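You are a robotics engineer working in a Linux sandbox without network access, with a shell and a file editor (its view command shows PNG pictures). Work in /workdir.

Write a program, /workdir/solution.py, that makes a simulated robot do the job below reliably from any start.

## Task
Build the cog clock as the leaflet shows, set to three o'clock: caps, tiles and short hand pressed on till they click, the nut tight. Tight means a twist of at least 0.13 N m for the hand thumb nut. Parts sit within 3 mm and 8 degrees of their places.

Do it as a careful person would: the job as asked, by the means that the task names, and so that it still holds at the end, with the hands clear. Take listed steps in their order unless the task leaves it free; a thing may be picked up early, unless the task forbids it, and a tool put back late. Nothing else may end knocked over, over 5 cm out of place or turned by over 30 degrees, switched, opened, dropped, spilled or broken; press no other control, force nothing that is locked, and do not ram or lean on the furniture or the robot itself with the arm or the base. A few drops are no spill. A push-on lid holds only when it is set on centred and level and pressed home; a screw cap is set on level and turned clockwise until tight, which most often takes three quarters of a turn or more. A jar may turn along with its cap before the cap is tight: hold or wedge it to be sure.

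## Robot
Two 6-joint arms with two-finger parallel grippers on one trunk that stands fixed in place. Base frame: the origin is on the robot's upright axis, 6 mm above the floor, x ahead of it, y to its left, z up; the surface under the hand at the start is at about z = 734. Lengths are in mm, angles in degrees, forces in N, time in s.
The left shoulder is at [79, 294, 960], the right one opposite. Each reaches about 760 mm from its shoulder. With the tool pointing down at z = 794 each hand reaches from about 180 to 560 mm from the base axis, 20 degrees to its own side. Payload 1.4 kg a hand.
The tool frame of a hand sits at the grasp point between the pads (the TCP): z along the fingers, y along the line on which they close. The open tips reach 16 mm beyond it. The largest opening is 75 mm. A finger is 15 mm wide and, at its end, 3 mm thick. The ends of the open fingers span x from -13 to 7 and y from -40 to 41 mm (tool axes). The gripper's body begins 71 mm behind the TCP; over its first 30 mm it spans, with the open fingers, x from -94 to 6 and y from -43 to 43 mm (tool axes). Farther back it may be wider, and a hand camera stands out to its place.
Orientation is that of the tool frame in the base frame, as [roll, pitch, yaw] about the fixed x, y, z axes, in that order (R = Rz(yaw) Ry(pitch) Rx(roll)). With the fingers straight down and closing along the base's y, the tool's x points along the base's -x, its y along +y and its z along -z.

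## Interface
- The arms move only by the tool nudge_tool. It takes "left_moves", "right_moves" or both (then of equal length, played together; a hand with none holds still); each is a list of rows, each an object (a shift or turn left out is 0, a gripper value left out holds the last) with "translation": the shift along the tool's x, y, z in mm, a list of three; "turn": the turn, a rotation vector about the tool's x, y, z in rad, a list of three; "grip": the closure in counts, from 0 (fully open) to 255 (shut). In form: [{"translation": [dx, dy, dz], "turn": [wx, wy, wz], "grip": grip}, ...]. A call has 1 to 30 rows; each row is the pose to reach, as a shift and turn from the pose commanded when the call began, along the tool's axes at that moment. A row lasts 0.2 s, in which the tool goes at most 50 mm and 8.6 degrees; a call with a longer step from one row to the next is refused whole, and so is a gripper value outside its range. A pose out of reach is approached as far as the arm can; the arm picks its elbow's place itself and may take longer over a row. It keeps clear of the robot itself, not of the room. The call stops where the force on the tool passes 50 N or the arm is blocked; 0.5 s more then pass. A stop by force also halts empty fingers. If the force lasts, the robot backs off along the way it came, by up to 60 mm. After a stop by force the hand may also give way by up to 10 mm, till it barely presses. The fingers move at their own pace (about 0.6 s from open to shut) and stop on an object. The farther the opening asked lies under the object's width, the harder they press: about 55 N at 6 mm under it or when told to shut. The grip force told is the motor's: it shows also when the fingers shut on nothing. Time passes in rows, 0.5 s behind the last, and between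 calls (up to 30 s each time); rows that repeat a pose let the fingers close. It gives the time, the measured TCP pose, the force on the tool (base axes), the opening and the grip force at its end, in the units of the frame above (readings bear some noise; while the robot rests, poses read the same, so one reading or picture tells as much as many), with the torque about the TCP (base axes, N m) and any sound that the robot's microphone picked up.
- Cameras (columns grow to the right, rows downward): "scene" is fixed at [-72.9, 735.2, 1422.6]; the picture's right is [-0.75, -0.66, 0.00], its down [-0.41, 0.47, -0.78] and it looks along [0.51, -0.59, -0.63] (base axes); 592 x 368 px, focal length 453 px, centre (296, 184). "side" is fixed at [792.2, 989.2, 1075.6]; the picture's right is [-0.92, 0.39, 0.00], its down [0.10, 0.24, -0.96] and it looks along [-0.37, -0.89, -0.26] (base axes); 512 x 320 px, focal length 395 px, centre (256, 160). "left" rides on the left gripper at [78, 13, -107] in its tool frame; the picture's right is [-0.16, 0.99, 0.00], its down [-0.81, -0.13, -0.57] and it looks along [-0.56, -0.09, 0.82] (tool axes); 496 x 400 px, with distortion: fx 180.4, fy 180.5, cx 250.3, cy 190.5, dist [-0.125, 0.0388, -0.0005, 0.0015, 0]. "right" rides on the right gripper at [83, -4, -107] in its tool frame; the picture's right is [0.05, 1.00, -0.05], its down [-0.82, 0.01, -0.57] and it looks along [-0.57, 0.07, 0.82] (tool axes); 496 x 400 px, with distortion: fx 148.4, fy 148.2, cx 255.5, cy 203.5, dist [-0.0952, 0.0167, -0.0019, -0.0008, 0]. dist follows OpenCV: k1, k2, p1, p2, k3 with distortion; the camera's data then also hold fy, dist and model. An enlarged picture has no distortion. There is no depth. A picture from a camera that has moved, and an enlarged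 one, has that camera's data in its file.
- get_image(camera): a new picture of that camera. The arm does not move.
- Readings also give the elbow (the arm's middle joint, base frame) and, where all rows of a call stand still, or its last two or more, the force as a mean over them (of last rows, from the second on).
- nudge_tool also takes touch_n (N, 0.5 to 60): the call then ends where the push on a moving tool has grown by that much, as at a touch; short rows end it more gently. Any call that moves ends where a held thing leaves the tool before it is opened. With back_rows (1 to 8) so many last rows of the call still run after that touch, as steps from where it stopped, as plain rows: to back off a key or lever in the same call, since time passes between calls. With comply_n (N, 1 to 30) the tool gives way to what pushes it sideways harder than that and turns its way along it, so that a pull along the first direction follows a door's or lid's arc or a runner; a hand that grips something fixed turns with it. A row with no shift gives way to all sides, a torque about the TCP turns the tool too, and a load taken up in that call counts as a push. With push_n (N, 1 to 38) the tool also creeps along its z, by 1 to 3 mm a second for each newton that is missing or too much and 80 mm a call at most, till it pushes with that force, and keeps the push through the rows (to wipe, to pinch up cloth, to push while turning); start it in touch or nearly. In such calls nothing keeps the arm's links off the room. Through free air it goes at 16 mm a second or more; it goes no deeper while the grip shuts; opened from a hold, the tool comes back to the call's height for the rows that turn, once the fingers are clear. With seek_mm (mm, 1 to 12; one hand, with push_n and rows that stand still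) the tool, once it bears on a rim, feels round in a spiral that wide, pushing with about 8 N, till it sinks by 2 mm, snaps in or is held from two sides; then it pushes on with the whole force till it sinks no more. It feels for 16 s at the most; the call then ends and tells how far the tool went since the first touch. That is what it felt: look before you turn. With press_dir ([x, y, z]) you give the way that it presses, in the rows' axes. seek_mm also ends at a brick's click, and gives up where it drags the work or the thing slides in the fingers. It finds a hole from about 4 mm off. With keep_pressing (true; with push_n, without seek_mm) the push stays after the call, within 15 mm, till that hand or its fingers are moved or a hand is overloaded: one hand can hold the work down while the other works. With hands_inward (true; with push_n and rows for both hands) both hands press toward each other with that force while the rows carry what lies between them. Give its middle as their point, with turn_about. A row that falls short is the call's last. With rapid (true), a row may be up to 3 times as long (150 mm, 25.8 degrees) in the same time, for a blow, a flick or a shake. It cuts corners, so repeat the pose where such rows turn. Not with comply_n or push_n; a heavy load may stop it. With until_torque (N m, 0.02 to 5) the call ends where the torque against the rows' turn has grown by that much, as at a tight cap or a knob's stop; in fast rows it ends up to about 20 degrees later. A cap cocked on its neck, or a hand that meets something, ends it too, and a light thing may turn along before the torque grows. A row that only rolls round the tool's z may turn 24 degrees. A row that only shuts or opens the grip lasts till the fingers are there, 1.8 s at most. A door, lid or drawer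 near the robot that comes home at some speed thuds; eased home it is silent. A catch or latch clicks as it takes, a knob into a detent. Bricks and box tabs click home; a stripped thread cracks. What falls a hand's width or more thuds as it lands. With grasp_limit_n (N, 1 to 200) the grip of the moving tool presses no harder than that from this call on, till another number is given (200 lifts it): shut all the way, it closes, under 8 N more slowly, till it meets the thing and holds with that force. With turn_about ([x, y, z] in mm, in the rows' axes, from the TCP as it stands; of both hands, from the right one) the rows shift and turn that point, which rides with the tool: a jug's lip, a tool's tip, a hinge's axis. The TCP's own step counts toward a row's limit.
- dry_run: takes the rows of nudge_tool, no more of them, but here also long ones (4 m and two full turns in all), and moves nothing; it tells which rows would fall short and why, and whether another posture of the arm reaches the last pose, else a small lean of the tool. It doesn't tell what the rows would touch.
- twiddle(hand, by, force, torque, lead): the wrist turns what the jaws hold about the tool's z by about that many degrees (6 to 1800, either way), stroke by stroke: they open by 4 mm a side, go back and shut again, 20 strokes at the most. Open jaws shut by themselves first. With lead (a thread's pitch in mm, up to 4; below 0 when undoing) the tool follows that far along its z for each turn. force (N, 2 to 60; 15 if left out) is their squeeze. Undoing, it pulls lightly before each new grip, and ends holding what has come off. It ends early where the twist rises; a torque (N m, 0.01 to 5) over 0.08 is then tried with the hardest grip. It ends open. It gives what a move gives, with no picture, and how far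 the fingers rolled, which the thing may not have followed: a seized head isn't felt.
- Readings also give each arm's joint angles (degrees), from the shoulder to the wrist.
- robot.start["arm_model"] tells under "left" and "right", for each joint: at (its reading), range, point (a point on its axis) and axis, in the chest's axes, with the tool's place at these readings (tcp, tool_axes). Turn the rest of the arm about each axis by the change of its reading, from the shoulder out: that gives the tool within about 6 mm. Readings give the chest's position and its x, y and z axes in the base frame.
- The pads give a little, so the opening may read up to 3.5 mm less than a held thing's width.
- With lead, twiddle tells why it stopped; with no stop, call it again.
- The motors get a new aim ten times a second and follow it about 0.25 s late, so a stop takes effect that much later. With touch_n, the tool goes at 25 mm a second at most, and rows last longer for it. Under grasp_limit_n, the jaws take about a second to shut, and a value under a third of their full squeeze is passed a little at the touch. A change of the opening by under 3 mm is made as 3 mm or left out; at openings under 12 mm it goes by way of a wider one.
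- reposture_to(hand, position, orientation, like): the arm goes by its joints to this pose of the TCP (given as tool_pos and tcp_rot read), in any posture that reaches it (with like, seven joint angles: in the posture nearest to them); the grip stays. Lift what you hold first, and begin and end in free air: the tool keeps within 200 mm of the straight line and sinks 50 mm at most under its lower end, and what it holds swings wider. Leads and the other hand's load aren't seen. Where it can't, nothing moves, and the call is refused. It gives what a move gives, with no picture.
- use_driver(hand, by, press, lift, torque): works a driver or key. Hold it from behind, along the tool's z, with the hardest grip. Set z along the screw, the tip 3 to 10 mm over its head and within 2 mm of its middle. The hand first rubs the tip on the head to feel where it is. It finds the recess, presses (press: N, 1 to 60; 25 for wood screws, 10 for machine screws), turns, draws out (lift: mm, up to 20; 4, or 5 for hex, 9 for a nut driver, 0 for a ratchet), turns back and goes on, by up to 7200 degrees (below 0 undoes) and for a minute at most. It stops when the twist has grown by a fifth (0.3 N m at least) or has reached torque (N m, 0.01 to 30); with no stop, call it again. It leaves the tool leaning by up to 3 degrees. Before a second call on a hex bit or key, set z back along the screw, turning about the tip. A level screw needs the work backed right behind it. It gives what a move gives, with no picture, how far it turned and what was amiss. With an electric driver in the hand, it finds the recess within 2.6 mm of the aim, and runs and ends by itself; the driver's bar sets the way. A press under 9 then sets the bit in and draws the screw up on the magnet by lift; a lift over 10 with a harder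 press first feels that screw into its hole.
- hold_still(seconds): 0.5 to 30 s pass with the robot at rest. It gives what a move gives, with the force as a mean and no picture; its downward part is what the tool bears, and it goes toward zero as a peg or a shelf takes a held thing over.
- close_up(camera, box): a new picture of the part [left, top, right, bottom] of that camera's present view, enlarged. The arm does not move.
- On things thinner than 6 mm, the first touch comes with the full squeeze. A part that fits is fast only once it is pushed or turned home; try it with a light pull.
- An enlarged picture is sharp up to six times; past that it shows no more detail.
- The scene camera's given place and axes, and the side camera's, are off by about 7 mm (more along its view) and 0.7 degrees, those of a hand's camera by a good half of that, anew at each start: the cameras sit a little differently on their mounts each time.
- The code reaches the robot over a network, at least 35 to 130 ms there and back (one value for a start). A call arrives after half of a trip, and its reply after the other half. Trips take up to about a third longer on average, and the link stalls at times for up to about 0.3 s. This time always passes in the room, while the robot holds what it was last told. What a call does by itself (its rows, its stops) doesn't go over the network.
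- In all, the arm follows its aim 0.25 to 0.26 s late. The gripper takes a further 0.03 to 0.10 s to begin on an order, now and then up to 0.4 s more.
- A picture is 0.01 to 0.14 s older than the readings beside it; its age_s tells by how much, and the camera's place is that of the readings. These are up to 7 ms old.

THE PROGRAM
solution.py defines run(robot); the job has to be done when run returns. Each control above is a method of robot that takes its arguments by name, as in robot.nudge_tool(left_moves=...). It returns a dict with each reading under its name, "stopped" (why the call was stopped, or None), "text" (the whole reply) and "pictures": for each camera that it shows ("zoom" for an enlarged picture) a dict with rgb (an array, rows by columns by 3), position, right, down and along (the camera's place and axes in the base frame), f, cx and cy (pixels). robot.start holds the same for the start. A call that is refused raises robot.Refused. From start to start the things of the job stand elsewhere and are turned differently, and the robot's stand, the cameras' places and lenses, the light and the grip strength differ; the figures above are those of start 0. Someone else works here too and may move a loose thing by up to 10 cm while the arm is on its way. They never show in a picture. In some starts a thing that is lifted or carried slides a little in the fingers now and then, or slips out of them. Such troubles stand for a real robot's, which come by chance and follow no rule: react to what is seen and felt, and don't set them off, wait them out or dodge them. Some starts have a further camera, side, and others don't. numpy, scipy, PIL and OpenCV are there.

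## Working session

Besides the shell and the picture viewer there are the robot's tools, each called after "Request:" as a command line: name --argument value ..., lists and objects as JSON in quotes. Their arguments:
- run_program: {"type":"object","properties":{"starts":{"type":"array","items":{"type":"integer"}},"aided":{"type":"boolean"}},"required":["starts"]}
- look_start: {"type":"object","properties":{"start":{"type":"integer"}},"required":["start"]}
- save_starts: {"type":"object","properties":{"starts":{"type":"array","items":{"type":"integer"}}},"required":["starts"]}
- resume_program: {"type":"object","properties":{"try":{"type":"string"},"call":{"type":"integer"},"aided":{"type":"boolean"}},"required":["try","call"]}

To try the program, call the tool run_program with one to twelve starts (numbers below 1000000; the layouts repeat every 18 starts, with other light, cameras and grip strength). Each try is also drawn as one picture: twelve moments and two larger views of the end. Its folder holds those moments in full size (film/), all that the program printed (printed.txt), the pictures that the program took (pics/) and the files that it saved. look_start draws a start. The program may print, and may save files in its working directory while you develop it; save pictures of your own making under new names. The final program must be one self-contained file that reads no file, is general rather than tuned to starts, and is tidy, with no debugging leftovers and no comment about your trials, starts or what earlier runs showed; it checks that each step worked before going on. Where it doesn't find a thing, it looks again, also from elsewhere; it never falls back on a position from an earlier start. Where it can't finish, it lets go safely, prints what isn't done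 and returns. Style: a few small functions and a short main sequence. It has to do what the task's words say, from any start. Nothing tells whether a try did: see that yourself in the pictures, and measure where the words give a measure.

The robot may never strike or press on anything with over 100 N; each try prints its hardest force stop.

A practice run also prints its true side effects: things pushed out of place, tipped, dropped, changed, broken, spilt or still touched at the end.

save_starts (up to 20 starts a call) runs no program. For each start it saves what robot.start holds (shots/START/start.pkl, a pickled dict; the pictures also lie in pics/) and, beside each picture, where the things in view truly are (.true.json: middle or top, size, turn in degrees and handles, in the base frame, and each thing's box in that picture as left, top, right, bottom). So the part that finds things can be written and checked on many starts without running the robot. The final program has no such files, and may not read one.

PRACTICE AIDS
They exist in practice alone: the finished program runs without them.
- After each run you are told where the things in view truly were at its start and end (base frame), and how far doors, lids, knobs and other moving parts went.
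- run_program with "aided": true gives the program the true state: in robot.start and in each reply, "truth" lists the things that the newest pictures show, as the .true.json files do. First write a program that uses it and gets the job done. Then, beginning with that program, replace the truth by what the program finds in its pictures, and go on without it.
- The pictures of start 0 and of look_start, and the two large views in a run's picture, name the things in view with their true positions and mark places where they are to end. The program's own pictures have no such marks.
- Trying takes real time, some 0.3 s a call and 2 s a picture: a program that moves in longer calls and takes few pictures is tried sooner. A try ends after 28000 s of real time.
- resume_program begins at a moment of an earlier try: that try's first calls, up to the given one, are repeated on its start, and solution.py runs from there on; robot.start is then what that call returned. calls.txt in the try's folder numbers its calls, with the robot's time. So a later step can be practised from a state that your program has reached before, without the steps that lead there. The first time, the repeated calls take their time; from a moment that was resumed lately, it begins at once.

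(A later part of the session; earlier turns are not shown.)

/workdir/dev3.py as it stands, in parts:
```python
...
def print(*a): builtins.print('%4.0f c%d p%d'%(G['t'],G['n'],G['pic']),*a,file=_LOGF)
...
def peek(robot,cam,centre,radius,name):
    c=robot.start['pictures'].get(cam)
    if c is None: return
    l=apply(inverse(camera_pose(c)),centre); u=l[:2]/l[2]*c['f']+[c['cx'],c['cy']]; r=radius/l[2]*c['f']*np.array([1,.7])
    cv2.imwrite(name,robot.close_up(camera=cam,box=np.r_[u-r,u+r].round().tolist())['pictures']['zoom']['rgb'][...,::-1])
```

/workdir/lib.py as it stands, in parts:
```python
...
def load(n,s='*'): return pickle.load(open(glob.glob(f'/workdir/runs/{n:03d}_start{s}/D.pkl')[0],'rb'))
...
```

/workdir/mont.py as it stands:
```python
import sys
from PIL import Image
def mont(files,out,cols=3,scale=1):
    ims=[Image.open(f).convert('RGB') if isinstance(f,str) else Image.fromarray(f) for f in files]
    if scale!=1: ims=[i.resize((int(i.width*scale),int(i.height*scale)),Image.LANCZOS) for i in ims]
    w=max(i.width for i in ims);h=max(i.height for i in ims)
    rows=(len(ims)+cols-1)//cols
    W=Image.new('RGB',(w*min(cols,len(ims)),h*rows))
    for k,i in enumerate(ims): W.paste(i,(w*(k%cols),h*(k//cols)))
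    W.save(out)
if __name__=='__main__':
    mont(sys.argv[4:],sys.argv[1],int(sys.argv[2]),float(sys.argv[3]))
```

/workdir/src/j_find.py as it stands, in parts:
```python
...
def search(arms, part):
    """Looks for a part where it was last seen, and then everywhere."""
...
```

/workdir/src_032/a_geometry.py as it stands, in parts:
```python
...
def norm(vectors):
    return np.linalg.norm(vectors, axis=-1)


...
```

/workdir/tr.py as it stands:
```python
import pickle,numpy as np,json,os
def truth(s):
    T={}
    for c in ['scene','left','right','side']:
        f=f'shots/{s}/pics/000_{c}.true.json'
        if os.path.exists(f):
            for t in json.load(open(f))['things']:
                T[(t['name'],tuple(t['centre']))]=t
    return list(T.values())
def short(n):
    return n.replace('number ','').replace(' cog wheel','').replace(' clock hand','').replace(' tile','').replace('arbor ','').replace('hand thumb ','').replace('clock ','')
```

```bash
cd /workdir && grep -n "panel" runs/037_start68/log.txt | cut -c1-160; cat > an37.py <<'E'
import re,glob,numpy as np
for run in ('032','037'):
  for d in sorted(glob.glob(f'runs/{run}_start*')):
    part=None; out=[]; cur=None
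    for l in open(d+'/log.txt'):
        if 'PART' in l: part=l.split('PART')[1].strip()
        if 'seatcost' in l: cur=[part,[]]; out.append(cur)
        m=re.search(r'seat [\d.]+ [\d.]+ \[([^\]]*)\]',l)
        if m: cur[1].append(np.array(m.group(1).split(),float))
    s=''
    for p,e in out:
        if not e: continue
        e=np.array(e); lat=np.hypot(e[:,0],e[:,1])
        s+=' %s%d/%.0f%s'%(p[0],len(e)-1,lat[0],'!'*int((lat[1:]>4.5).sum()))
    print(d[5:],s)
E
python3 an37.py
```

```text
153: 511 c346 p161   panel 0.48 [1.1 4.7 0.1]
173: 578 c383 p172   panel 0.44 [-1.1 -6.3 -0.3]
213: 719 c464 p198   panel 0.50 [ 0.4  5.7 -0.1]
262: 883 c565 p238   panel 0.54 [-0.3  5.4  0.2]
289: 982 c637 p268   panel 0.47 [ 2.7 -5.2 -0.5]
341:1612 c1165 p365 TIGHT 134 base 9 sd 2.4 0 -2 2 0 2 -4 19 26 31 18 29 26 panel [-1.9  2.2 -0.3]
342:1617 c1166 p365 END real 2633 s, in calls 2241, cpu 193 rss 191 panel moved [19.9 25.2 -0.5]
032_start0  t2/2 s2/3 c2/3 b3/4 r3/2 g3/1 c2/2 c1/1 c1/4 t1/3 t1/5 t2/2 t2/3 s4/3 l3/4 n1/3
032_start38  t2/2 s3/6! c2/6 b3/4 r3/3 g3/6 c2/4 c1/3 c1/3 t1/2 t2/6 t2/4 t2/2 s4/4 l3/7 n1/3
032_start40  t2/5 s3/2 c2/1 b3/1 r3/5 g3/3 c1/2 c1/5 c1/5 t0/4 t1/3 t1/3 t0/4 s4/4 l2/2 n1/2
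032_start41  t2/4 s2/3 c2/1 b3/3 r3/2 g3/4 c3/2 c2/2 c1/4 t1/2 t1/2 t1/3 t1/1 s4/2 l4/2 n1/0
032_start44  t2/2 s2/3 c2/3 b4/1 r3/4 g4/4 c1/3 c1/2 c1/5 t1/1 t1/4 t2/2 t1/3 s4/2 l3/6 n1/5
032_start47  t2/1 s2/4 c3/5 b4/6 r3/4 g3/4 c1/7 c1/6 c1/6 t1/3 t1/3 t2/1 t1/4 s4/5 l3/2 n1/3
032_start48  t2/3 s3/2 c2/3 b3/3 r3/4 g3/2 c1/1 c1/2 c1/4 t1/1 t2/6 t2/4 t1/4 s3/6 l2/4 n1/4
032_start49  t2/2 s2/4 c2/5 b4/2 r3/2 g3/2 c1/1 c3/4 c1/5 t1/2 t2/3 t2/4 t1/5 s4/5 l2/3 n2/3
032_start50  t2/2 s2/5 c2/4 b3/4 r4/6 g10/5 c1/2 c2/3 c1/5 t1/4 t1/0 t3/4 t1/27! t2/3 s5/3 l2/4 l2/3 l3/4 n1/3
032_start51  t2/1 s2/3 c2/4 b3/3 r3/2 g4/3 c1/2 c1/3 c1/2 t1/1 t1/2 t1/7 t2/4 s4/4 l3/3 n1/4
032_start52  t2/3 s2/2 c2/1 b4/1 r3/4 g4/5 c1/1 c2/4 c1/4 t1/2 t6/2 t1/3 t2/3 s5/3 l3/4 n1/3
032_start9  t2/2 s2/2 c2/0 b3/2 r3/2 g3/2 c1/4 c1/1 c1/3 t1/2 t1/2 t2/1 t1/5 s4/2 l6/6 n1/3
037_start54  t2/1 s2/3 c2/3 b3/2 r3/4 g3/2 c1/1 c1/3 c1/5 t0/1 t1/3 t0/4 t1/4 s4/3 l3/4 n1/4
037_start55  t2/2 s2/1 c2/2 b3/3 r3/1 g3/3 c1/3 c1/2 c1/4 t1/2 t1/2 t3/2 t2/6 s4/3 l3/4 n1/4
037_start56  t5/3 s2/6 c2/4 b7/2 r4/3 g6/4 c1/3 c1/2 c1/2 t1/5 t2/6 t1/5 t2/4 s4/6 l3/2 n1/2
037_start57  t2/2 s2/2 c2/1 b3/2 r4/0 g4/1 c2/1 c1/1 c1/4 t1/2 t2/2 t1/2 t1/2 s4/1 l3/2 n1/3
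037_start58  t2/1 s2/2 c2/2 b3/1 r4/7 g3/2 c1/2 c4/4 c1/2 t1/0 t1/4 t0/3 t1/2 s4/3 l3/2 n1/2
037_start59  t2/5 s2/1 c2/1 b3/5 r4/2 g2/3 c1/2 c1/5 c1/4 t1/2 t1/3 t3/3 t1/3 s5/3 l5/3 n1/4
037_start60  t2/3 s2/3 c2/1 b4/1 r3/1 g6/4 c1/4 c1/4 c1/5 t1/1 t1/4 t1/4 t1/5 s4/2 l3/4 n1/4
037_start61  t2/2 s2/2 c2/1 b3/3 r3/3 g3/4 c1/1 c1/4 c1/4 t1/3 t1/0 t1/4 t1/3 s4/2 l3/4 n1/3
037_start62  t8/2!!! s2/0 c2/2 b4/2 r5/2 g3/2 c1/1 c1/5 c1/3 t2/1 t1/2 t1/2 t1/2 s4/2 l4/5 n1/2
037_start64  t2/3 s2/4 c2/2 b3/4 r3/3 g3/4 c1/2 c1/5 c1/5 t1/1 t2/4 t2/2 t1/4 s4/3 l2/3 n1/4
037_start68  t2/0 s2/4 c2/4 b2/4 r3/2 g3/3 c1/4 c1/4 c1/7 t1/5 t1/3 t1/6 t1/7 s3/7 l8/10!!!!!!!! l8/6 n8/10!!!!!!!! n5/8
037_start71  t2/2 s2/2 c2/0 b3/4 r3/3 g2/2 c1/2 c1/4 c1/1 t1/1 t2/4 t3/8 t5/0 s4/5 l3/3 n1/4
```

```bash
cd /workdir && cat src/c_kit.py src/g_bench.py
```

```text
# ---------------------------------------------------------------- the kit, at its nominal size

FACE_HEIGHT, PANEL_RADIUS, MAT_THICKNESS, MAT_BORDER = 28, 120, 11, 8


def polar(radius, angles):
    return np.c_[radius * np.cos(angles), radius * np.sin(angles)]


def on_dial(hour, radius, height=0):
    """A place in the panel's frame: z up from its face, y toward twelve o'clock."""
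    return shift(radius * np.sin(hour * np.pi / 6), radius * np.cos(hour * np.pi / 6), height)


def panel_shape():
    def pin(radius, foot, top):
        return solid(circle(1, 12), [(radius, foot), (radius, top - 1.2), (radius - 1.2, top)], True)

    edges = [flat(circle(114, 120), 0, -1, 9), flat(circle(118, 120), 0, 1, 9), pin(2, 57, 64.6),
             solid(circle(1, 24), [(7, 0), (7, 40)], True), solid(circle(1, 18), [(4.5, 40), (4.5, 47.5)], True)]
    posts = [(0, 0, 7, 0, 40), (0, 0, 4.5, 40, 56), (0, 0, 2, 56, 65)]
    for hour in range(12):
        if hour % 3:
            edges.append(moved(flat(circle(3, 12), 0, 1), on_dial(hour, 100)))
        else:
            edges.append(moved(pin(2.5, 0, 5.8), on_dial(hour, 98)))
            posts.append((*on_dial(hour, 98)[:2, 3], 2.5, 0, 5))
    for hour in range(0, 12, 2):
        place, (collar, top) = on_dial(hour, 50), (1, 11) if hour % 4 else (14, 32)
        edges += [moved(flat(circle(6, 24), collar, 1), place), moved(pin(2.5, collar, top), place)]
        posts += [(*place[:2, 3], 6, 0, collar), (*place[:2, 3], 2.5, collar, top)]
    return Shape(edges, posts)


def cog_shape(teeth, spokes, radius):
    flanks = 2 * np.pi / teeth * np.add.outer(np.arange(teeth), [-.308, -.141, .141, .308]).ravel()
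    edges = [flat(polar(radius - np.tile([4, 0, 0, 4], teeth), flanks), 4, step=3),
             solid(circle(), [(8.9, 4), (8.9, 11.8)], True), flat(circle(2.95, 16), 12.2, -1)]
    half, across = np.pi / spokes, np.linspace(-1, 1, 7)
    for middle in half * np.arange(1, 2 * spokes, 2):
        window = [polar(r, middle + steps * (half - 2 / r))
                  for r, steps in ((radius - 9.1, across), (11.6, across[::-2]))]
        edges.append(flat(np.vstack(window), 4, step=2.5))
    return Shape(edges, [(0, 0, radius, 0, 4), (0, 0, 8.9, 4, 12)])


def strokes(lines, width, z):
    boxes = []
    for a, b in np.array(lines, float):
        side = unit(b - a)[::-1] * [width / 2, -width / 2]
        boxes.append(np.float32([a + side, b + side, b - side, a - side]))
    edges = np.vstack([flat(box, z, -1) for box in boxes])
    return edges[[all(cv2.pointPolygonTest(box, tuple(p), True) < .05 for box in boxes) for p in edges[:, :2]]]


def hole_below(radius):
    return moved(flat(circle(radius, 20), 0), turn(180 * X))


def tile_shape(numeral, length):
    letters = {"I": (3.6, [(0, 0)]), "V": (9, [(0, -3.35), (0, 3.35)]), "X": (9, [(-3.7, 3.7), (3.7, -3.7)])}
    x, lines = -sum(letters[letter][0] for letter in numeral) / 2, []
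    for width, legs in map(letters.get, numeral):
        lines += [[(x + width / 2 + foot, -6), (x + width / 2 + head, 6)] for foot, head in legs]
        x += width
    underline = [[(1.9 - length / 2, -7.4), (length / 2 - 1.9, -7.4)]]
    return Shape([solid(rounded_box(length, 18, 2), [(1, 0), (1, 10)]), hole_below(2.7),
                  strokes(lines, 2.06, 10.4), strokes(underline, 1.28, 10.4)],
                 [(k * (length / 2 - 9), 0, 9, 0, 10) for k in (-1, 1)])


def hand_shape(length, neck, spade, height, hole):
    half = [(neck + 7, spade), (neck, 1.8), (8, 2.8), (-8, 3.5), (-16, 4.1)]
    outline = np.array([(length, 0)] + half + [(x, -y) for x, y in half[::-1]])
    blade = [(x, 0, 1.5, 0, 2) for x in np.arange(-14, length - 2, 6)]
    return Shape([solid(outline, [(1, 0), (1, 2)]), solid(circle(), [(9, 0), (9, height)]), flat(hole, height, -1, 1)],
                 [(0, 0, 9, -1, height)] + blade)


def cap_shape():
    return Shape([solid(circle(), [(8, .5), (8, 9), (5, 11)]), hole_below(2.7)], [(0, 0, 8, 0, 9)])


def nut_shape():
    return Shape([solid(circle(), [(8.6, .8), (8.6, 9.2), (7.8, 10)]), flat(circle(3.05, 16), 10),
                  flat(circle(2.3, 16), 9.3, -1), hole_below(2.5)], [(0, 0, 8.6, .8, 9.2)])


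# ---------------------------------------------------------------- what stands on the bench

NOMINAL_PANEL = panel_shape()
WARMTH = {"teal": -.5, "silver": 0, "copper": .8, "blue": -.5, "red": .8, "gold": .7,
          "cap": .8, "tile": .12, "short": .1, "long": .1, "nut": .65}
STEADY_SIDES = {"tile": (0, 360, 90), "short": (22.5, 360, 45)}  # headings at which a part does not roll in the pads


class Part:
    """A piece of the kit. Its frame lies at the foot of its hole; pose is None while its place is not known."""

    def __init__(self, name, kind, shape, seat, pin_top, sides, height, scale):
        self.name, self.kind, self.shape = name, kind, shape.scaled(scale)
        self.seat, self.pin = at(seat[:3, 3] * scale, seat), (pin_top - seat[2, 3]) * scale
        self.sides, self.middle = np.multiply(sides, scale), height * scale / 2 * Z
        self.collar = {"cog": 4.3, "cap": 3, "tile": 3.3}.get(kind, 2.1)  # the fingertips' height over its foot
        self.points = np.vstack([self.shape.edges[::2, :3], self.shape.edges[1::4, :3] * [1, 1, 0]])
        self.radius, self.warmth = norm(self.points[:, :2]).max(), WARMTH[name.split()[0]]
        self.hub = self.shape.turned_part(21 if kind == "cog" else 10) if kind in ("cog", "hand") else None
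        self.round = kind in ("cog", "cap", "nut")
        self.headings = np.arange(*STEADY_SIDES.get(name.split()[0], (0, 360, 15)))
        self.poor_closing = {"hand": X, "tile": unit(np.cross(Z, seat[:3, 3]))}.get(kind, 0 * X)
        self.clicks = kind in ("cap", "tile") or name == "short hand"
        self.pose, self.trust, self.last_seen, self.done = None, 0, None, False
        self.proud = 0  # how far above its seat it was last seen
        self.missed = []  # poses of the tool in which the fingers shut on nothing

    def lose(self, pose):
        self.pose, self.trust, self.last_seen, self.done = None, 0, apply(pose, self.middle), False


def kit(scale):
    """The parts in the leaflet's order, with the sides and heights between which the fingers can take them."""
    cogs = [("teal", 6, 16, 6, 28), ("silver", 2, 24, 4, 27.5), ("copper", 10, 20, 5, 29),
            ("blue", 4, 22, 5, 27), ("red", 8, 14, 3, 26.5), ("gold", 12, 18, 6, 29)]
    tiles = [("IX", 9, 27), ("VI", 6, 24), ("III", 3, 21), ("XII", 12, 30)]
    rows = [(f"{colour} cog", "cog", cog_shape(*form), on_dial(hour, 50, 1 if hour % 4 else 14),
             11 if hour % 4 else 32, (18, 18), 12) for colour, hour, *form in cogs]
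    rows += [(f"cap at {hour}", "cap", cap_shape(), on_dial(hour, 50, 26), 32, (16, 16), 11) for hour in (4, 8, 12)]
    rows += [(f"tile {numeral}", "tile", tile_shape(numeral, length), on_dial(hour, 98), 6, (length, 18), 10)
             for numeral, hour, length in tiles]
    rows += [("short hand", "hand", hand_shape(60.3, 36.2, 7, 9, circle(4.9)), shift(0, 0, 40), 65, (18, 18), 9),
             ("long hand", "hand", hand_shape(86.3, 62.2, 5, 8, rounded_box(8, 5.54, .01)),
              shift(0, 0, 49) @ turn(90 * Z), 65, (18, 18), 8),
             ("nut", "nut", nut_shape(), shift(0, 0, 57), 65, (17, 17), 10)]
    return [Part(*row, scale) for row in rows]


class Bench:
    """The panel's pose, the parts, and a map of how high things stand."""

    CELL, CORNER, CELLS = 1.5, np.array([140, -560]), (520, 820)

    def __init__(self):
        self.panel, self.scale, self.shape, self.parts = None, 1., NOMINAL_PANEL, []
        self.mat_pose, self.mat = None, np.array([[-370., -160], [370, 150]])
        self.clicked = False  # whether the part being put on has been heard to click

    def set_out(self, panel, scale):
        self.panel, self.scale, self.mat_pose = panel, scale, panel @ shift(-FACE_HEIGHT * scale * Z)
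        self.shape, self.parts = NOMINAL_PANEL.scaled(scale), kit(scale)

    def move_panel(self, pose):
        self.panel = pose
        for part in self.parts:
            if part.done:
                part.pose = pose @ part.seat

    def cells(self, points):
        return np.clip((points[..., :2] - self.CORNER) / self.CELL, 0, np.subtract(self.CELLS, 1)).round().astype(int)

    def local(self, points):
        return (points[..., :2] - self.mat_pose[:2, 3]) @ self.mat_pose[:2, :2]

    def inset(self, points):
        """How far the points lie within the mat's edge."""
        local = self.local(points)
        return np.minimum(local - self.mat[0], self.mat[1] - local).min(-1)

    def ground(self, points):
        return self.mat_pose[2, 3] - MAT_THICKNESS * (self.inset(points) < 0)

    def dial(self):
        """The panel's shape with the hubs, caps and tiles on it, as far as they leave each other in sight."""
        built = [part for part in self.parts if part.done]
        posts = [(*apply(part.seat, (x, y, 0))[:2], radius, foot + part.seat[2, 3], top + part.seat[2, 3])
                 for part in built for x, y, radius, foot, top in part.shape.posts]
        marks = [moved((part.shape.turned_part(10) if part.kind == "cog" else part.shape).edges[::2], part.seat)
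                 for part in built if part.kind in ("cog", "cap", "tile")]
        return Shape([self.shape.edges] + marks, self.shape.posts + posts)

    def unhidden(self, view, shape, pose):
        """The shape without the edges that the clock hides from the camera, and the share that is left."""
        local, eye = inverse(self.panel) @ pose, apply(inverse(self.panel), view.pose[:3, 3])
        posts = [np.add(post, (0, 0, 1.5, 0, 1.5)) for post in self.dial().posts if norm(post[:2] - local[:2, 3]) > 14]
        rest = Shape([shape.edges[~behind(apply(local, shape.edges[:, :3]), eye, posts)]], shape.posts)
        return rest, len(view.edges(rest, pose)[0]) / max(len(view.edges(shape, pose)[0]), 1)

    def relief(self, margin, without=None):
        """Heights over a grid of the bench, with the leaflet and the robot's shelf, all widened by the margin."""
        if self.panel is None:
            return np.zeros(self.CELLS, np.float32)
        places = np.moveaxis(np.indices(self.CELLS), 0, -1) * self.CELL + self.CORNER
        heights = np.float32(self.ground(places) + np.clip((self.local(places)[..., 1] - 240) * 2.4, 0, 300))
        heights[places[..., 0] < 170] = 895
        for thing, pose in [(self, self.panel)] + [(part, part.pose) for part in self.parts if part is not without]:
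            posts = thing.shape.posts + [(0, 0, PANEL_RADIUS * self.scale, 0, 0)] * (thing is self)
            for x, y, radius, foot, top in posts if pose is not None else []:
                ends = apply(pose, [(x, y, foot), (x, y, top)])
                (i, j), (k, m) = self.cells(ends.mean(0) + [[-radius - 2], [radius + 2]])
                inside = norm(places[i:k, j:m] - ends.mean(0)[:2]) < radius + .5
                summit = ends[:, 2].max() + radius * norm(pose[:2, 2])
                heights[i:k, j:m] = np.maximum(heights[i:k, j:m], inside * summit)
        width, widen = 2 * round(abs(margin) / self.CELL) + 1, cv2.dilate if margin > 0 else cv2.erode
        return widen(heights, cv2.getStructuringElement(cv2.MORPH_ELLIPSE, (width, width)))

    def headroom(self, relief, points, poses):
        """For each of the poses, the least height of the points over the relief."""
        if len(poses) > 100:
            return np.concatenate([self.headroom(relief, points, half) for half in np.array_split(poses, 2)])
        placed = np.float32(points) @ np.float32(poses[:, :3, :3].transpose(0, 2, 1)) + poses[:, None, :3, 3]
        cells = self.cells(placed)
        return (placed[..., 2] - relief[cells[..., 0], cells[..., 1]]).min(1)
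```

```bash
cd /workdir && cat lib.py | head -60; cat > an38.py <<'E'
import sys,pickle,numpy as np
np.set_printoptions(suppress=True,precision=1,linewidth=170)
def stream(path):
    with open(path,'rb') as f:
        while f.peek(1): yield pickle.load(f)
d=sys.argv[1]; last=None
for i,p in enumerate(stream(f'runs/{d}/D.pkl')):
    P=p['panel']
    if P is None: continue
    if last is None or np.linalg.norm(P[:2,3]-last[:2,3])>2.5:
        print(i,p['tag'],p['side'],p['part'],P[:3,3],'%.1f'%np.degrees(np.arctan2(P[1,0],P[0,0]))); last=P
E
python3 an38.py 037_start68; ls runs/037_start68; sed -n 1,4p runs/037_start68/log.txt | cut -c1-200
```

```text
import glob
for _f in sorted(glob.glob('/workdir/src/*.py')): exec(compile(open(_f).read(),_f,'exec'))
import pickle
from mont import mont
from tr import truth,short
np.set_printoptions(suppress=True,linewidth=170,precision=2)
def draw(v,items,k=1,text=''):
    im=cv2.resize(v.image.astype(np.uint8),None,fx=k,fy=k,interpolation=cv2.INTER_CUBIC)
    m=cv2.resize(v.clear,None,fx=k,fy=k,interpolation=cv2.INTER_NEAREST); im[(m>0)&(cv2.erode(m,np.ones((3,3)))==0)]=(255,0,255)
    for sh,T in items:
        for u in (v.edges(sh,T)[1]+.5)*k: im[int(u[1]):int(u[1])+1+(k>1),int(u[0]):int(u[0])+1+(k>1)]=(0,255,0)
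    cv2.putText(im,text,(4,16),0,.5,(255,255,0),1,cv2.LINE_AA)
    return im
def view_of(d):
    v=View(d,d['pose']); v.clear=np.unpackbits(d['clear'])[:v.clear.size].reshape(v.clear.shape); return v
def pv(T): return np.r_[T[:3,3],turn_of(T)]
def load(n,s='*'): return pickle.load(open(glob.glob(f'/workdir/runs/{n:03d}_start{s}/D.pkl')[0],'rb'))
def refit(obs,par,keys,reaches=(8,6,6,4,4,3,3,3,2,2,2)):
    """obs: list of [view, maker(par)->Shape, pose]; fits par[keys] and all poses"""
    for reach in reaches:
        m=len(keys); n=m+6*len(obs); H=np.diag([1.]*m+[.05]*(n-m)); b=np.zeros(n); st=[]
        for g,(v,mk,P) in enumerate(obs):
            sh=mk(par); off,w,sl=v.offsets(sh,P,reach); pts=v.edges(sh,P)[0]
            idx=norm(apply(P,sh.edges[:,:3])[None]-pts[:,None]).argmin(1); J=np.zeros((len(pts),n))
            for j,k in enumerate(keys):
                e2=mk({**par,k:par[k]+1e-5}).edges
                if len(e2)==len(sh.edges): J[:,j]=((e2-sh.edges)[idx,:3]@P[:3,:3].T*sl[:,3:]).sum(1)/1e-5
            J[:,m+6*g:][:,:6]=sl; H+=J.T@(J*w[:,None]); b+=J.T@(w*off); st.append(np.median(abs(off)))
        x=np.linalg.solve(H,b)
        for j,k in enumerate(keys): par[k]+=x[j]
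        for g,o in enumerate(obs): y=x[m+6*g:]; o[2]=at(o[2][:3,3]+y[3:6],turn(y[:3])@o[2])
    print({k:round(float(v),2) for k,v in par.items()},np.array(st)); return par
def stream(path):
    with open(path,'rb') as f:
        while f.peek(1):
            try: yield pickle.load(f)
            except Exception: return
def pics(n,s,I):
    got={}
    for i,d in enumerate(stream(f'/workdir/runs/{n:03d}_start{s}/D.pkl')):
        if i in I: got[i]=d
        if i>=max(I): break
    return [got[i] for i in I]
def crop(v,items,c,ppm=10,size=300,text=''):
    u0=v.project(c); k=v.depth(c)/v.focal*ppm
    A=np.c_[np.eye(2)*k,size/2-u0*k]; im=cv2.warpAffine((255*(v.image/255)**.7).astype(np.uint8),A,(size,size),flags=cv2.INTER_CUBIC)
    for (sh,P),col in zip(items,((0,255,0),(255,0,0),(0,255,255))):
        for u in v.edges(sh,P)[1]*k+A[:,2]: cv2.circle(im,tuple(map(int,u+.5)),int(ppm>5),col,-1)
    cv2.putText(im,text,(4,16),0,.5,(255,255,0),1,cv2.LINE_AA); return im
2 gather_sightings left None [552.4 101.9 790.3] -90.1
24 scan right None [527.8 137.3 789.6] -88.6
79 sight_held left teal cog [525.7 135.3 789.6] -88.9
97 sight_held left copper cog [527.  137.8 789.6] -88.7
143 track_panel left None [525.  135.1 789.6] -89.0
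152 sight_held left cap at 8 [525.9 138.1 789.6] -88.8
162 sight_held left cap at 12 [530.2 137.6 789.6] -88.7
173 sight_held left tile IX [526.  139.1 789.6] -88.8
181 sight_held right tile VI [524.3 141.1 789.6] -88.1
192 sight_seated right None [523.1 138.5 789.6] -88.4
199 sight_held left tile XII [528.8 138.2 789.6] -88.5
202 sight_seated left None [531.6 138.8 789.6] -88.5
209 sight_held left short hand [533.9 141.8 789.6] -88.5
211 sight_held left short hand [531.  140.  789.6] -88.7
227 sight_held left long hand [525.  136.1 789.6] -89.1
233 sight_held left long hand [529.6 130.9 789.6] -89.1
235 sight_held left long hand [532.5 129.7 789.6] -89.0
239 sight_held left long hand [539.9 129.5 789.6] -88.7
243 approach left None [544.8 126.4 789.6] -88.7
257 sight_held left long hand [541.9 124.8 789.6] -88.9
263 track_panel left None [543.4 127.2 789.6] -88.6
269 sight_held left nut [540.2 124.4 789.6] -89.1
275 sight_held left nut [543.4 120.7 789.6] -88.9
277 sight_held left nut [545.9 120.  789.6] -88.9
281 sight_held left nut [549.5 118.2 789.6] -88.8
289 sight_held left nut [553.8 117.7 789.6] -88.7
295 sight_held left nut [552.2 115.4 789.6] -88.9
318 track_panel left None [553.1 119.6 789.6] -88.7
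319 track_panel left None [552.5 117.1 789.6] -88.8
D.pkl
S.pkl
calls.txt
film
film.png
log.txt
pics
printed.txt
solution.py
  76 c47 p23 calibrated [527.8 137.3 789.6   0.    0.  -88.6] 0.984 [-1.3  0.3 -0.1  3.7  1.  -0. ] [ 1.6  0.2 -0.  -0.1  0.6 -0.8]
  81 c50 p25   id tile XII [ 428. -226.] z-2.6 tilt 0 ( tile XII 0.70 tile IX 0.46 )
  81 c51 p26   id tile VI [ 415. -162.] z-3.1 tilt 0 ( tile VI 0.63 tile III 0.34 )
  81 c52 p27   id cap at 4 [ 360. -175.] z-13.9 tilt 0 ( cap at 4 0.66 nut 0.32 )
```

```bash
cd /workdir && sed -n 111,222p runs/037_start68/log.txt | cut -c1-150
```

```text
 376 c257 p136 PART cap at 4
 376 c257 p136  plan left lean 25/25 j4 46 direct cost 5.7
 383 c259 p137   id cap at 4 [ 360. -176.] z-6.9 tilt 0 ( cap at 4 0.56 cap at 4 0.56 )
 392 c267 p137   creep [-0.3 -0.2  2.7] 7 [ 0.  -0.2  1. ] F [-1.  -5.3 12.2]
 395 c270 p138   held 0.43 vis 1.0 open 14.9/12.9 14.5/52.0 [ 1.  -0.1  0.7  0.7  0.3 -0.3]
 395 c270 p138   seatcost 0.9 j4 87
 400 c273 p140   seat 0.30 0.40 [-3.5 -0.2 15.6  0.2  0.3  0.8] F [-2.8  2.1  0.7]
 404 c276 p142   seat 0.41 0.40 [-0.6  0.3  1.9  0.3 -0.3  0.3] F [ 2.  -1.7  3.4]
 407 c278 p142    ! nudge_tool heard: snap
 408 c279 p142   press [12, 21] clicked
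 411 c283 p144   confirm 0.47 [0.3 0.4 0.1] tilt 1 
 411 c283 p144 PART cap at 8
 411 c283 p144  plan left lean 25/25 j4 50 direct cost 2.5
 416 c285 p145   id cap at 8 [494. -83.] z+0.4 tilt 1 ( cap at 8 0.56 cap at 8 0.56 )
 420 c288 p145   creep [-0.9  1.3  3.2] 2 [-0.2  0.1 -0.7] F [-7.3  7.2  0.3]
 423 c291 p146   held 0.19 0.24 vis 1.0 open 14.9/15.0 14.7/49.9 [ 0.3 -0.3  0.3 -0.1  0.   0. ]
 423 c291 p146   seatcost 0.8 j4 97
 427 c293 p147   held 0.11 0.35 vis 1.0 open 14.9/15.0 14.7/49.6 [0. 0. 0. 0. 0. 0.]
 427 c293 p147 Trying again: the cap at 8 does not sit right in the fingers.
 435 c297 p147  set down cap at 8 [482.5 295.9 767.4]
 435 c297 p147  plan left lean 10/10 j4 90 direct cost 0.1
 438 c299 p148   id cap at 8 [487. 296.] z-3.0 tilt 2 ( cap at 8 0.50 cap at 8 0.50 )
 444 c303 p148   creep [-1.3 -1.5  1.3] 3 [ 0.1  0.1 -0.6] F [ 0.7 -0.6  1.2]
 447 c306 p149   held 0.29 0.31 vis 1.0 open 15.1/14.6 14.7/49.4 [-0.4 -0.1 -0.5  0.1 -0.3 -0. ]
 447 c306 p149   seatcost 0.1 j4 72
 450 c309 p151   seat 0.31 0.46 [ 0.1 -3.7 17.5  0.3 -0.1  0.2] F [-0.5  0.   1.8]
 455 c312 p153   seat 0.32 0.48 [ 0.3  0.3  0.8  0.5 -0.7  0.1] F [ 0.9 -0.3  2.8]
 458 c314 p153    ! nudge_tool heard: snap
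 459 c315 p153   press [11, 18] clicked
 462 c319 p155   confirm 0.45 [0.3 0.8 0.2] tilt 1 
 462 c319 p155 PART cap at 12
 462 c319 p155  plan right lean 30/26 j4 55 STAGED cost 3.5
 472 c322 p156   id cap at 12 [ 600. -110.] z-3.6 tilt 0 ( cap at 12 0.53 cap at 12 0.53 )
 475 c324 p156   creep [-1.9 -1.2  1.6] 1 [-0.3 -0.  -0. ] F [-7.5 -2.2  0.5]
 478 c327 p157   held 0.41 0.41 vis 1.0 open 15.1/11.7 14.7/51.2 [ 0.6  0.   0.5 -0.3  0.9  0.1]
 478 c327 p157   seatcost inf j4 14
 487 c331 p157  set down cap at 12 [407.5  13.1 766.5]
 487 c331 p157  plan left lean 20/20 j4 95 direct cost 0.4
 497 c334 p158   id cap at 12 [408.   9.] z-1.1 tilt 1 ( cap at 12 0.53 cap at 12 0.53 )
 504 c340 p158   creep [0.1 0.8 1.5] 5 [ 0.5 -0.5 -0.4] F [-1.8  2.6 -0.9]
 507 c343 p159   held 0.38 0.38 vis 1.0 open 14.7/15.8 14.1/53.6 [-0.7 -0.1 -0.7  0.5 -0.4 -0.1]
 507 c343 p159   seatcost 0.6 j4 50
 511 c346 p161   panel 0.48 [1.1 4.7 0.1]
 511 c346 p161   seat 0.30 0.48 [-4.8  4.8 15.   0.7  0.5  0.4] F [-0.3  0.   2.5]
 516 c349 p163   seat 0.32 0.46 [ 0.1 -0.4  1.3 -0.4 -0.6  0.2] F [ 6.5 -2.6  6.2]
 519 c351 p163    ! nudge_tool heard: snap
 520 c352 p163   press [15, 20] clicked
 523 c356 p165   confirm 0.39 [-0.1  0.8  1.2] tilt 0 
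 523 c356 p165 PART tile IX
 523 c356 p165  plan right lean 15/14 j4 128 STAGED cost 0.3
 532 c359 p166   id tile IX [ 365. -232.] z-13.6 tilt 38 ( tile IX 0.60 tile IX 0.58 )
 532 c359 p166  plan right lean 25/13 j4 129 STAGED cost 0.2
 537 c361 p167   id tile IX [ 365. -233.] z-13.9 tilt 38 ( tile IX 0.55 tile XII 0.26 )
 541 c364 p167   creep [-2.8 -0.4 -0.5] 2 [ 0.8  0.4 -0.1] F [-2.7 -1.6  1.1]
 545 c367 p168   held 0.63 vis 1.0 open 26.2/15.0 25.8/54.1 [ 0.4 -0.   0.5  0.4 -0.8 -0.4]
 545 c367 p168   seatcost inf j4 14
 555 c371 p168  set down tile IX [409.7 -25.4 766.8]
 555 c371 p168  plan left lean 10/10 j4 67 direct cost 0.1
 566 c374 p169   id tile IX [410. -29.] z-0.2 tilt 1 ( tile IX 0.62 tile IX 0.62 )
 570 c377 p169   creep [1.1 2.1 2.2] 2 [ 0.3  1.  -0.3] F [-5.   6.4  0.9]
 574 c380 p170   held 0.61 vis 1.0 open 26.2/15.5 25.6/53.3 [-2.4 -0.  -1.7  0.1  0.   0.1]
 574 c380 p170   seatcost 0.1 j4 67
 578 c383 p172   panel 0.44 [-1.1 -6.3 -0.3]
 578 c383 p172   seat 0.61 0.44 [ 0.5  5.3 18.6  0.2 -0.8 -0.1] F [-0.9  0.   1.6]
 582 c386 p174   seat 0.64 0.43 [-0.7 -0.2  1.4 -0.2 -0.1 -0.3] F [-8.3  1.3  2.9]
 587 c389 p174    ! nudge_tool heard: snap
 588 c390 p174   press [14, 22, 25] clicked
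 591 c394 p176   confirm 0.68 [ 0.5  0.9 -0.2] tilt 1 yaw -0.4
 591 c394 p176 PART tile VI
 591 c394 p176  plan right lean 30/30 j4 113 direct cost 1.6
 601 c397 p177   id tile VI [ 416. -160.] z-4.2 tilt 0 ( tile VI 0.58 tile VI 0.58 )
 606 c401 p177   creep [-1.4 -3.4  0.1] 3 [-0.2 -0.3 -0.1] F [-3.4 -1.1  1. ]
 609 c404 p178   held 0.44 vis 1.0 open 17.4/14.4 16.8/56.1 [-0.2 -0.1 -0.  -0.4  0.5 -0.4]
 609 c404 p178   seatcost 1.7 j4 48
 614 c407 p180   seat 0.50 0.30 [ 2.8 -1.3 15.  -0.4 -0.3 -0.3] F [ 0.  -0.2  2. ]
 624 c410 p182   seat 0.49 0.31 [ 0.9  0.1  1.3 -0.2  0.1 -0.2] F [-6.9 -7.1 -0.7]
 629 c412 p182    ! nudge_tool heard: snap
 630 c413 p182   press [14, 21] clicked
 634 c417 p184   confirm 0.62 [-0.1  0.5  0.1] tilt 0 yaw -0.4
 634 c417 p184 PART tile III
 634 c417 p184  plan right lean 30/30 j4 110 direct cost 1.5
 645 c419 p185   id tile III [430. -69.] z-2.7 tilt 0 ( tile III 0.51 tile III 0.51 )
 649 c422 p185   creep [-1.7 -0.3  0.3] 2 [ 1.   0.2 -0. ] F [-4.4 -2.6  1.9]
 653 c425 p186   held 0.51 vis 1.0 open 20.2/12.8 19.7/54.2 [ 0.7 -0.1  0.6 -0.5  0.2 -1.1]
 653 c425 p186   seatcost 1.8 j4 46
 656 c428 p188   seat 0.54 0.35 [-5.7 -0.8 16.2 -0.   0.6  1.1] F [-0.9  0.2  1.8]
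 663 c431 p190   seat 0.53 0.32 [-0.   0.2  1.9  0.2 -0.1  0.5] F [-5.7 -4.7  0.4]
 667 c432 p190    ! nudge_tool heard: snap
 668 c433 p190   press [13] clicked
 670 c437 p192   confirm 0.60 [-0.4  0.6 -0.2] tilt 1 yaw -0.0
 670 c437 p192 PART tile XII
 670 c437 p192  plan right lean 10/10 j4 105 STAGED cost 0.1
 678 c439 p193   id tile XII [ 428. -225.] z-3.2 tilt 0 ( tile XII 0.61 tile XII 0.61 )
 684 c445 p193   creep [-2.1 -1.2  0.7] 5 [1.  0.1 0.5] F [-1.2  0.   2.5]
 688 c448 p194   held 0.68 vis 1.0 open 17.4/16.0 16.8/55.7 [ 1.2  0.   1.1 -0.   0.3 -0.5]
 688 c448 p194   seatcost inf j4 14
 696 c452 p194  set down tile XII [410.2 -46.2 766.6]
 696 c452 p194  plan left lean 30/30 j4 96 direct cost 2.6
 706 c455 p195   id tile XII [410. -50.] z+0.2 tilt 1 ( tile XII 0.56 tile XII 0.56 )
 710 c458 p195   creep [-1.1  2.3  1. ] 2 [ 0.3 -0.1 -0.1] F [-3.2  4.5  0.6]
 714 c461 p196   held 0.49 vis 1.0 open 29.0/14.4 28.6/54.0 [-1.4  0.  -0.9  0.1 -0.2 -0.2]
 714 c461 p196   seatcost 2.7 j4 53
 719 c464 p198   panel 0.50 [ 0.4  5.7 -0.1]
 719 c464 p198   seat 0.47 0.50 [ 0.8 -7.4 15.1 -0.8 -0.1 -0.8] F [-0.2  0.5  1.4]
 724 c466 p199   held vis 0.0 open 29.0/14.4 28.6/53.8 [0. 0. 0. 0. 0. 0.]
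 724 c467 p200   seat 0.00 0.37 [-0.2 -0.5  1.7  0.3  0.3 -0.1] F [ 7.7 -2.2  4.7]
 724 c467 p200   prop [ 72. -72.   1.] lean 28 dist 186
 740 c473 p200    ! nudge_tool heard: snap
 741 c474 p200   press [13, 20, 26] clicked
 749 c479 p202   confirm 0.00 [0. 0. 0.] tilt 1 yaw 0.1
 752 c482 p204   confirm 0.66 [ 0.2 -0.   0. ] tilt 0 yaw -0.3
 752 c482 p204 PART short hand
```

```bash
cd /workdir && grep -H "   !" runs/03[27]_start*/log.txt | grep -v "heard: snap" | cut -c6-200; grep -n -A14 "PART teal" runs/037_start62/log.txt | cut -c1-130; sed -n 512,520p runs/037_start68/calls.txt | cut -c1-250
```

```text
032_start0/log.txt: 722 c497 p217    ! nudge_tool stopped in row 1 (left hand): the held thing left the tool; the commanded pose is now the measured one
032_start44/log.txt:1211 c909 p314    ! nudge_tool left hand out of reach, approached as far as the arm can: row 1 (row 1: the arm can't take that pose from this posture; short by 0.0 mm and 3.0 
037_start54/log.txt:1256 c845 p309    ! nudge_tool left hand out of reach, approached as far as the arm can: row 1 (row 1: the arm can't take that pose from this posture; short by 0.0 mm and 3.0 
037_start68/log.txt: 806 c515 p217    ! nudge_tool stopped in row 2 (right hand): the held thing left the tool; the commanded pose is now the measured one
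51: 152 c116 p81 PART teal cog
52- 152 c116 p81  plan left lean 25/25 j4 45 direct cost 1.3
53- 162 c118 p82   id teal cog [639. 258.] z-0.4 tilt 0 ( teal cog 0.52 teal cog 0.52 )
54- 165 c120 p82   creep [-1.7  0.5  1.9] 1 [-0.6  0.6 -0. ] F [-10.1   0.8   2.5]
55- 169 c123 p83   held 0.31 0.41 vis 1.0 open 16.0/11.1 15.7/56.5 [-1.5  0.7 -1.  -0.2  0.3  1.2]
56- 169 c123 p83   seatcost 0.9 j4 98
57- 173 c126 p85   seat 0.38 0.40 [ 0.9 -1.3 19.1 -0.5 -0.5 -0.7] F [0.1 0.3 0.8]
58- 178 c129 p87   seat 0.39 0.39 [-3.   5.9 12.2  1.1  0.7 -0.5] F [-5.5  3.3 12. ]
59- 182 c132 p89   seat 0.41 0.39 [-2.1  3.4 12.1  1.4  0.6 -0.5] F [ 0.2  0.2 14.3]
60- 186 c135 p91   seat 0.42 0.40 [-1.6  3.3 11.6  1.6  0.8 -0.4] F [-2.2  1.6 12. ]
61- 190 c138 p93   seat 0.42 0.40 [ 1.4  4.4 12.   1.   0.9 -0.3] F [-4.8  3.3 12.3]
62- 194 c141 p95   seat 0.42 0.41 [ 1.   4.7 11.5  1.7  0.3 -0.5] F [-3.3  0.8 15.5]
63- 198 c144 p97   seat 0.43 0.41 [ 1.2  2.7 11.5  1.7  0.5 -0.4] F [-5.9  3.5 12.1]
64- 202 c147 p99   seat 0.43 0.41 [ 0.1 -1.6  2.9 -0.4  0.3 -0.2] F [-4.   2.   1.9]
65- 206 c150 p101   seat 0.43 0.41 [ 0.  -1.6  1.1 -0.2  0.3 -0.3] F [ 0.3 -0.1  1.6]
512 801.6 s nudge_tool
513 802.6 s nudge_tool
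514 804.5 s nudge_tool
515 805.6 s nudge_tool
516 806.8 s nudge_tool
517 807.7 s reposture_to
518 810.3 s nudge_tool
519 810.5 s close_up
520 810.6 s close_up
```

```bash
cd /workdir && cat sh3.py; cat ed.py; grep -B3 "does not sit right" runs/037_start{55,71}/log.txt | cut -c6-150; python3 sh3.py 37 68 138 146 147 149 151 159
```

```text
from lib import *
import sys
run,s=int(sys.argv[1]),sys.argv[2]; I=[int(a) for a in sys.argv[3:]]; A=[];B=[]
for i,d in zip(I,pics(run,s,I)):
    b=Bench(); b.set_out(d['panel'],d['scale']); v=view_of(d)
    if d['part']:
        part=[p for p in b.parts if p.name==d['part']][0]; H=d['tool']@d['hold']; it=[(part.shape,H)]; c=apply(H,part.middle)
    else: it=[]; c=d['centre']
    A.append(crop(v,[],c,4,300,str(i))); B.append(crop(v,it,c,4,300))
mont(A+B,'v/a.png',len(I),1)
def sub(f,a,b,n=1):
    p='/workdir/'+(f if '.' in f else __import__('glob').glob('/workdir/src/%s_*.py'%f)[0][9:]); s=open(p).read()
    assert s.count(a)==n,(f,a,s.count(a)); open(p,'w').write(s.replace(a,b))
def redef(f,name,text):
    import re,glob
    p=glob.glob('/workdir/src/%s_*.py'%f)[0]; s=open(p).read()
    m=re.search(r'^( *)def %s\(.*\n(?:\1 .*\n|\n(?=\n*\1 ))*'%name,s,re.M); assert m,name
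    open(p,'w').write(s[:m.start()]+text.lstrip('\n')+s[m.end():])
037_start55/log.txt- 369 c261 p140   held 0.18 0.32 vis 1.0 open 14.2/11.2 13.9/56.7 [ 1.6  0.6  1.2 -0.1  0.   0. ]
037_start55/log.txt- 369 c261 p140   seatcost 0.8 j4 100
037_start55/log.txt- 373 c263 p141   held 0.12 0.19 vis 1.0 open 14.2/11.2 13.8/57.0 [0. 0. 0. 0. 0. 0.]
037_start55/log.txt: 373 c263 p141 Trying again: the cap at 4 does not sit right in the fingers.

037_start71/log.txt- 353 c255 p142   id cap at 4 [ 339. -100.] z-8.3 tilt 2 ( cap at 4 0.49 cap at 4 0.49 )
037_start71/log.txt- 357 c258 p142   creep [-0.5 -0.8  1.8] 2 [-0.5  0.4 -0.6] F [-0.5 -1.3  2.4]
037_start71/log.txt- 360 c261 p143   held 0.12 0.28 vis 1.0 open 14.0/11.7 13.5/48.3 [0. 0. 0. 0. 0. 0.]
037_start71/log.txt: 360 c261 p143 Trying again: the cap at 4 does not sit right in the fingers.

037_start71/log.txt- 447 c313 p159   held 0.16 0.25 vis 1.0 open 13.8/13.8 13.2/51.0 [ 1.5  0.5  1.5 -0.1  0.6  0. ]
037_start71/log.txt- 447 c313 p159   seatcost 0.1 j4 89
037_start71/log.txt- 451 c315 p160   held 0.11 0.28 vis 1.0 open 13.8/13.8 13.2/50.6 [0. 0. 0. 0. 0. 0.]
037_start71/log.txt: 451 c315 p160 Trying again: the cap at 8 does not sit right in the fingers.

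037_start71/log.txt- 518 c354 p171   id cap at 12 [388. -22.] z+0.0 tilt 0 ( cap at 12 0.49 cap at 12 0.49 )
037_start71/log.txt- 522 c357 p171   creep [0.8 0.9 2.4] 2 [-0.9  0.5 -0.2] F [-0.5  0.4  2.9]
037_start71/log.txt- 525 c360 p172   held 0.13 0.26 vis 1.0 open 14.1/14.1 13.6/48.4 [0. 0. 0. 0. 0. 0.]
037_start71/log.txt: 525 c360 p172 Trying again: the cap at 12 does not sit right in the fingers.
```

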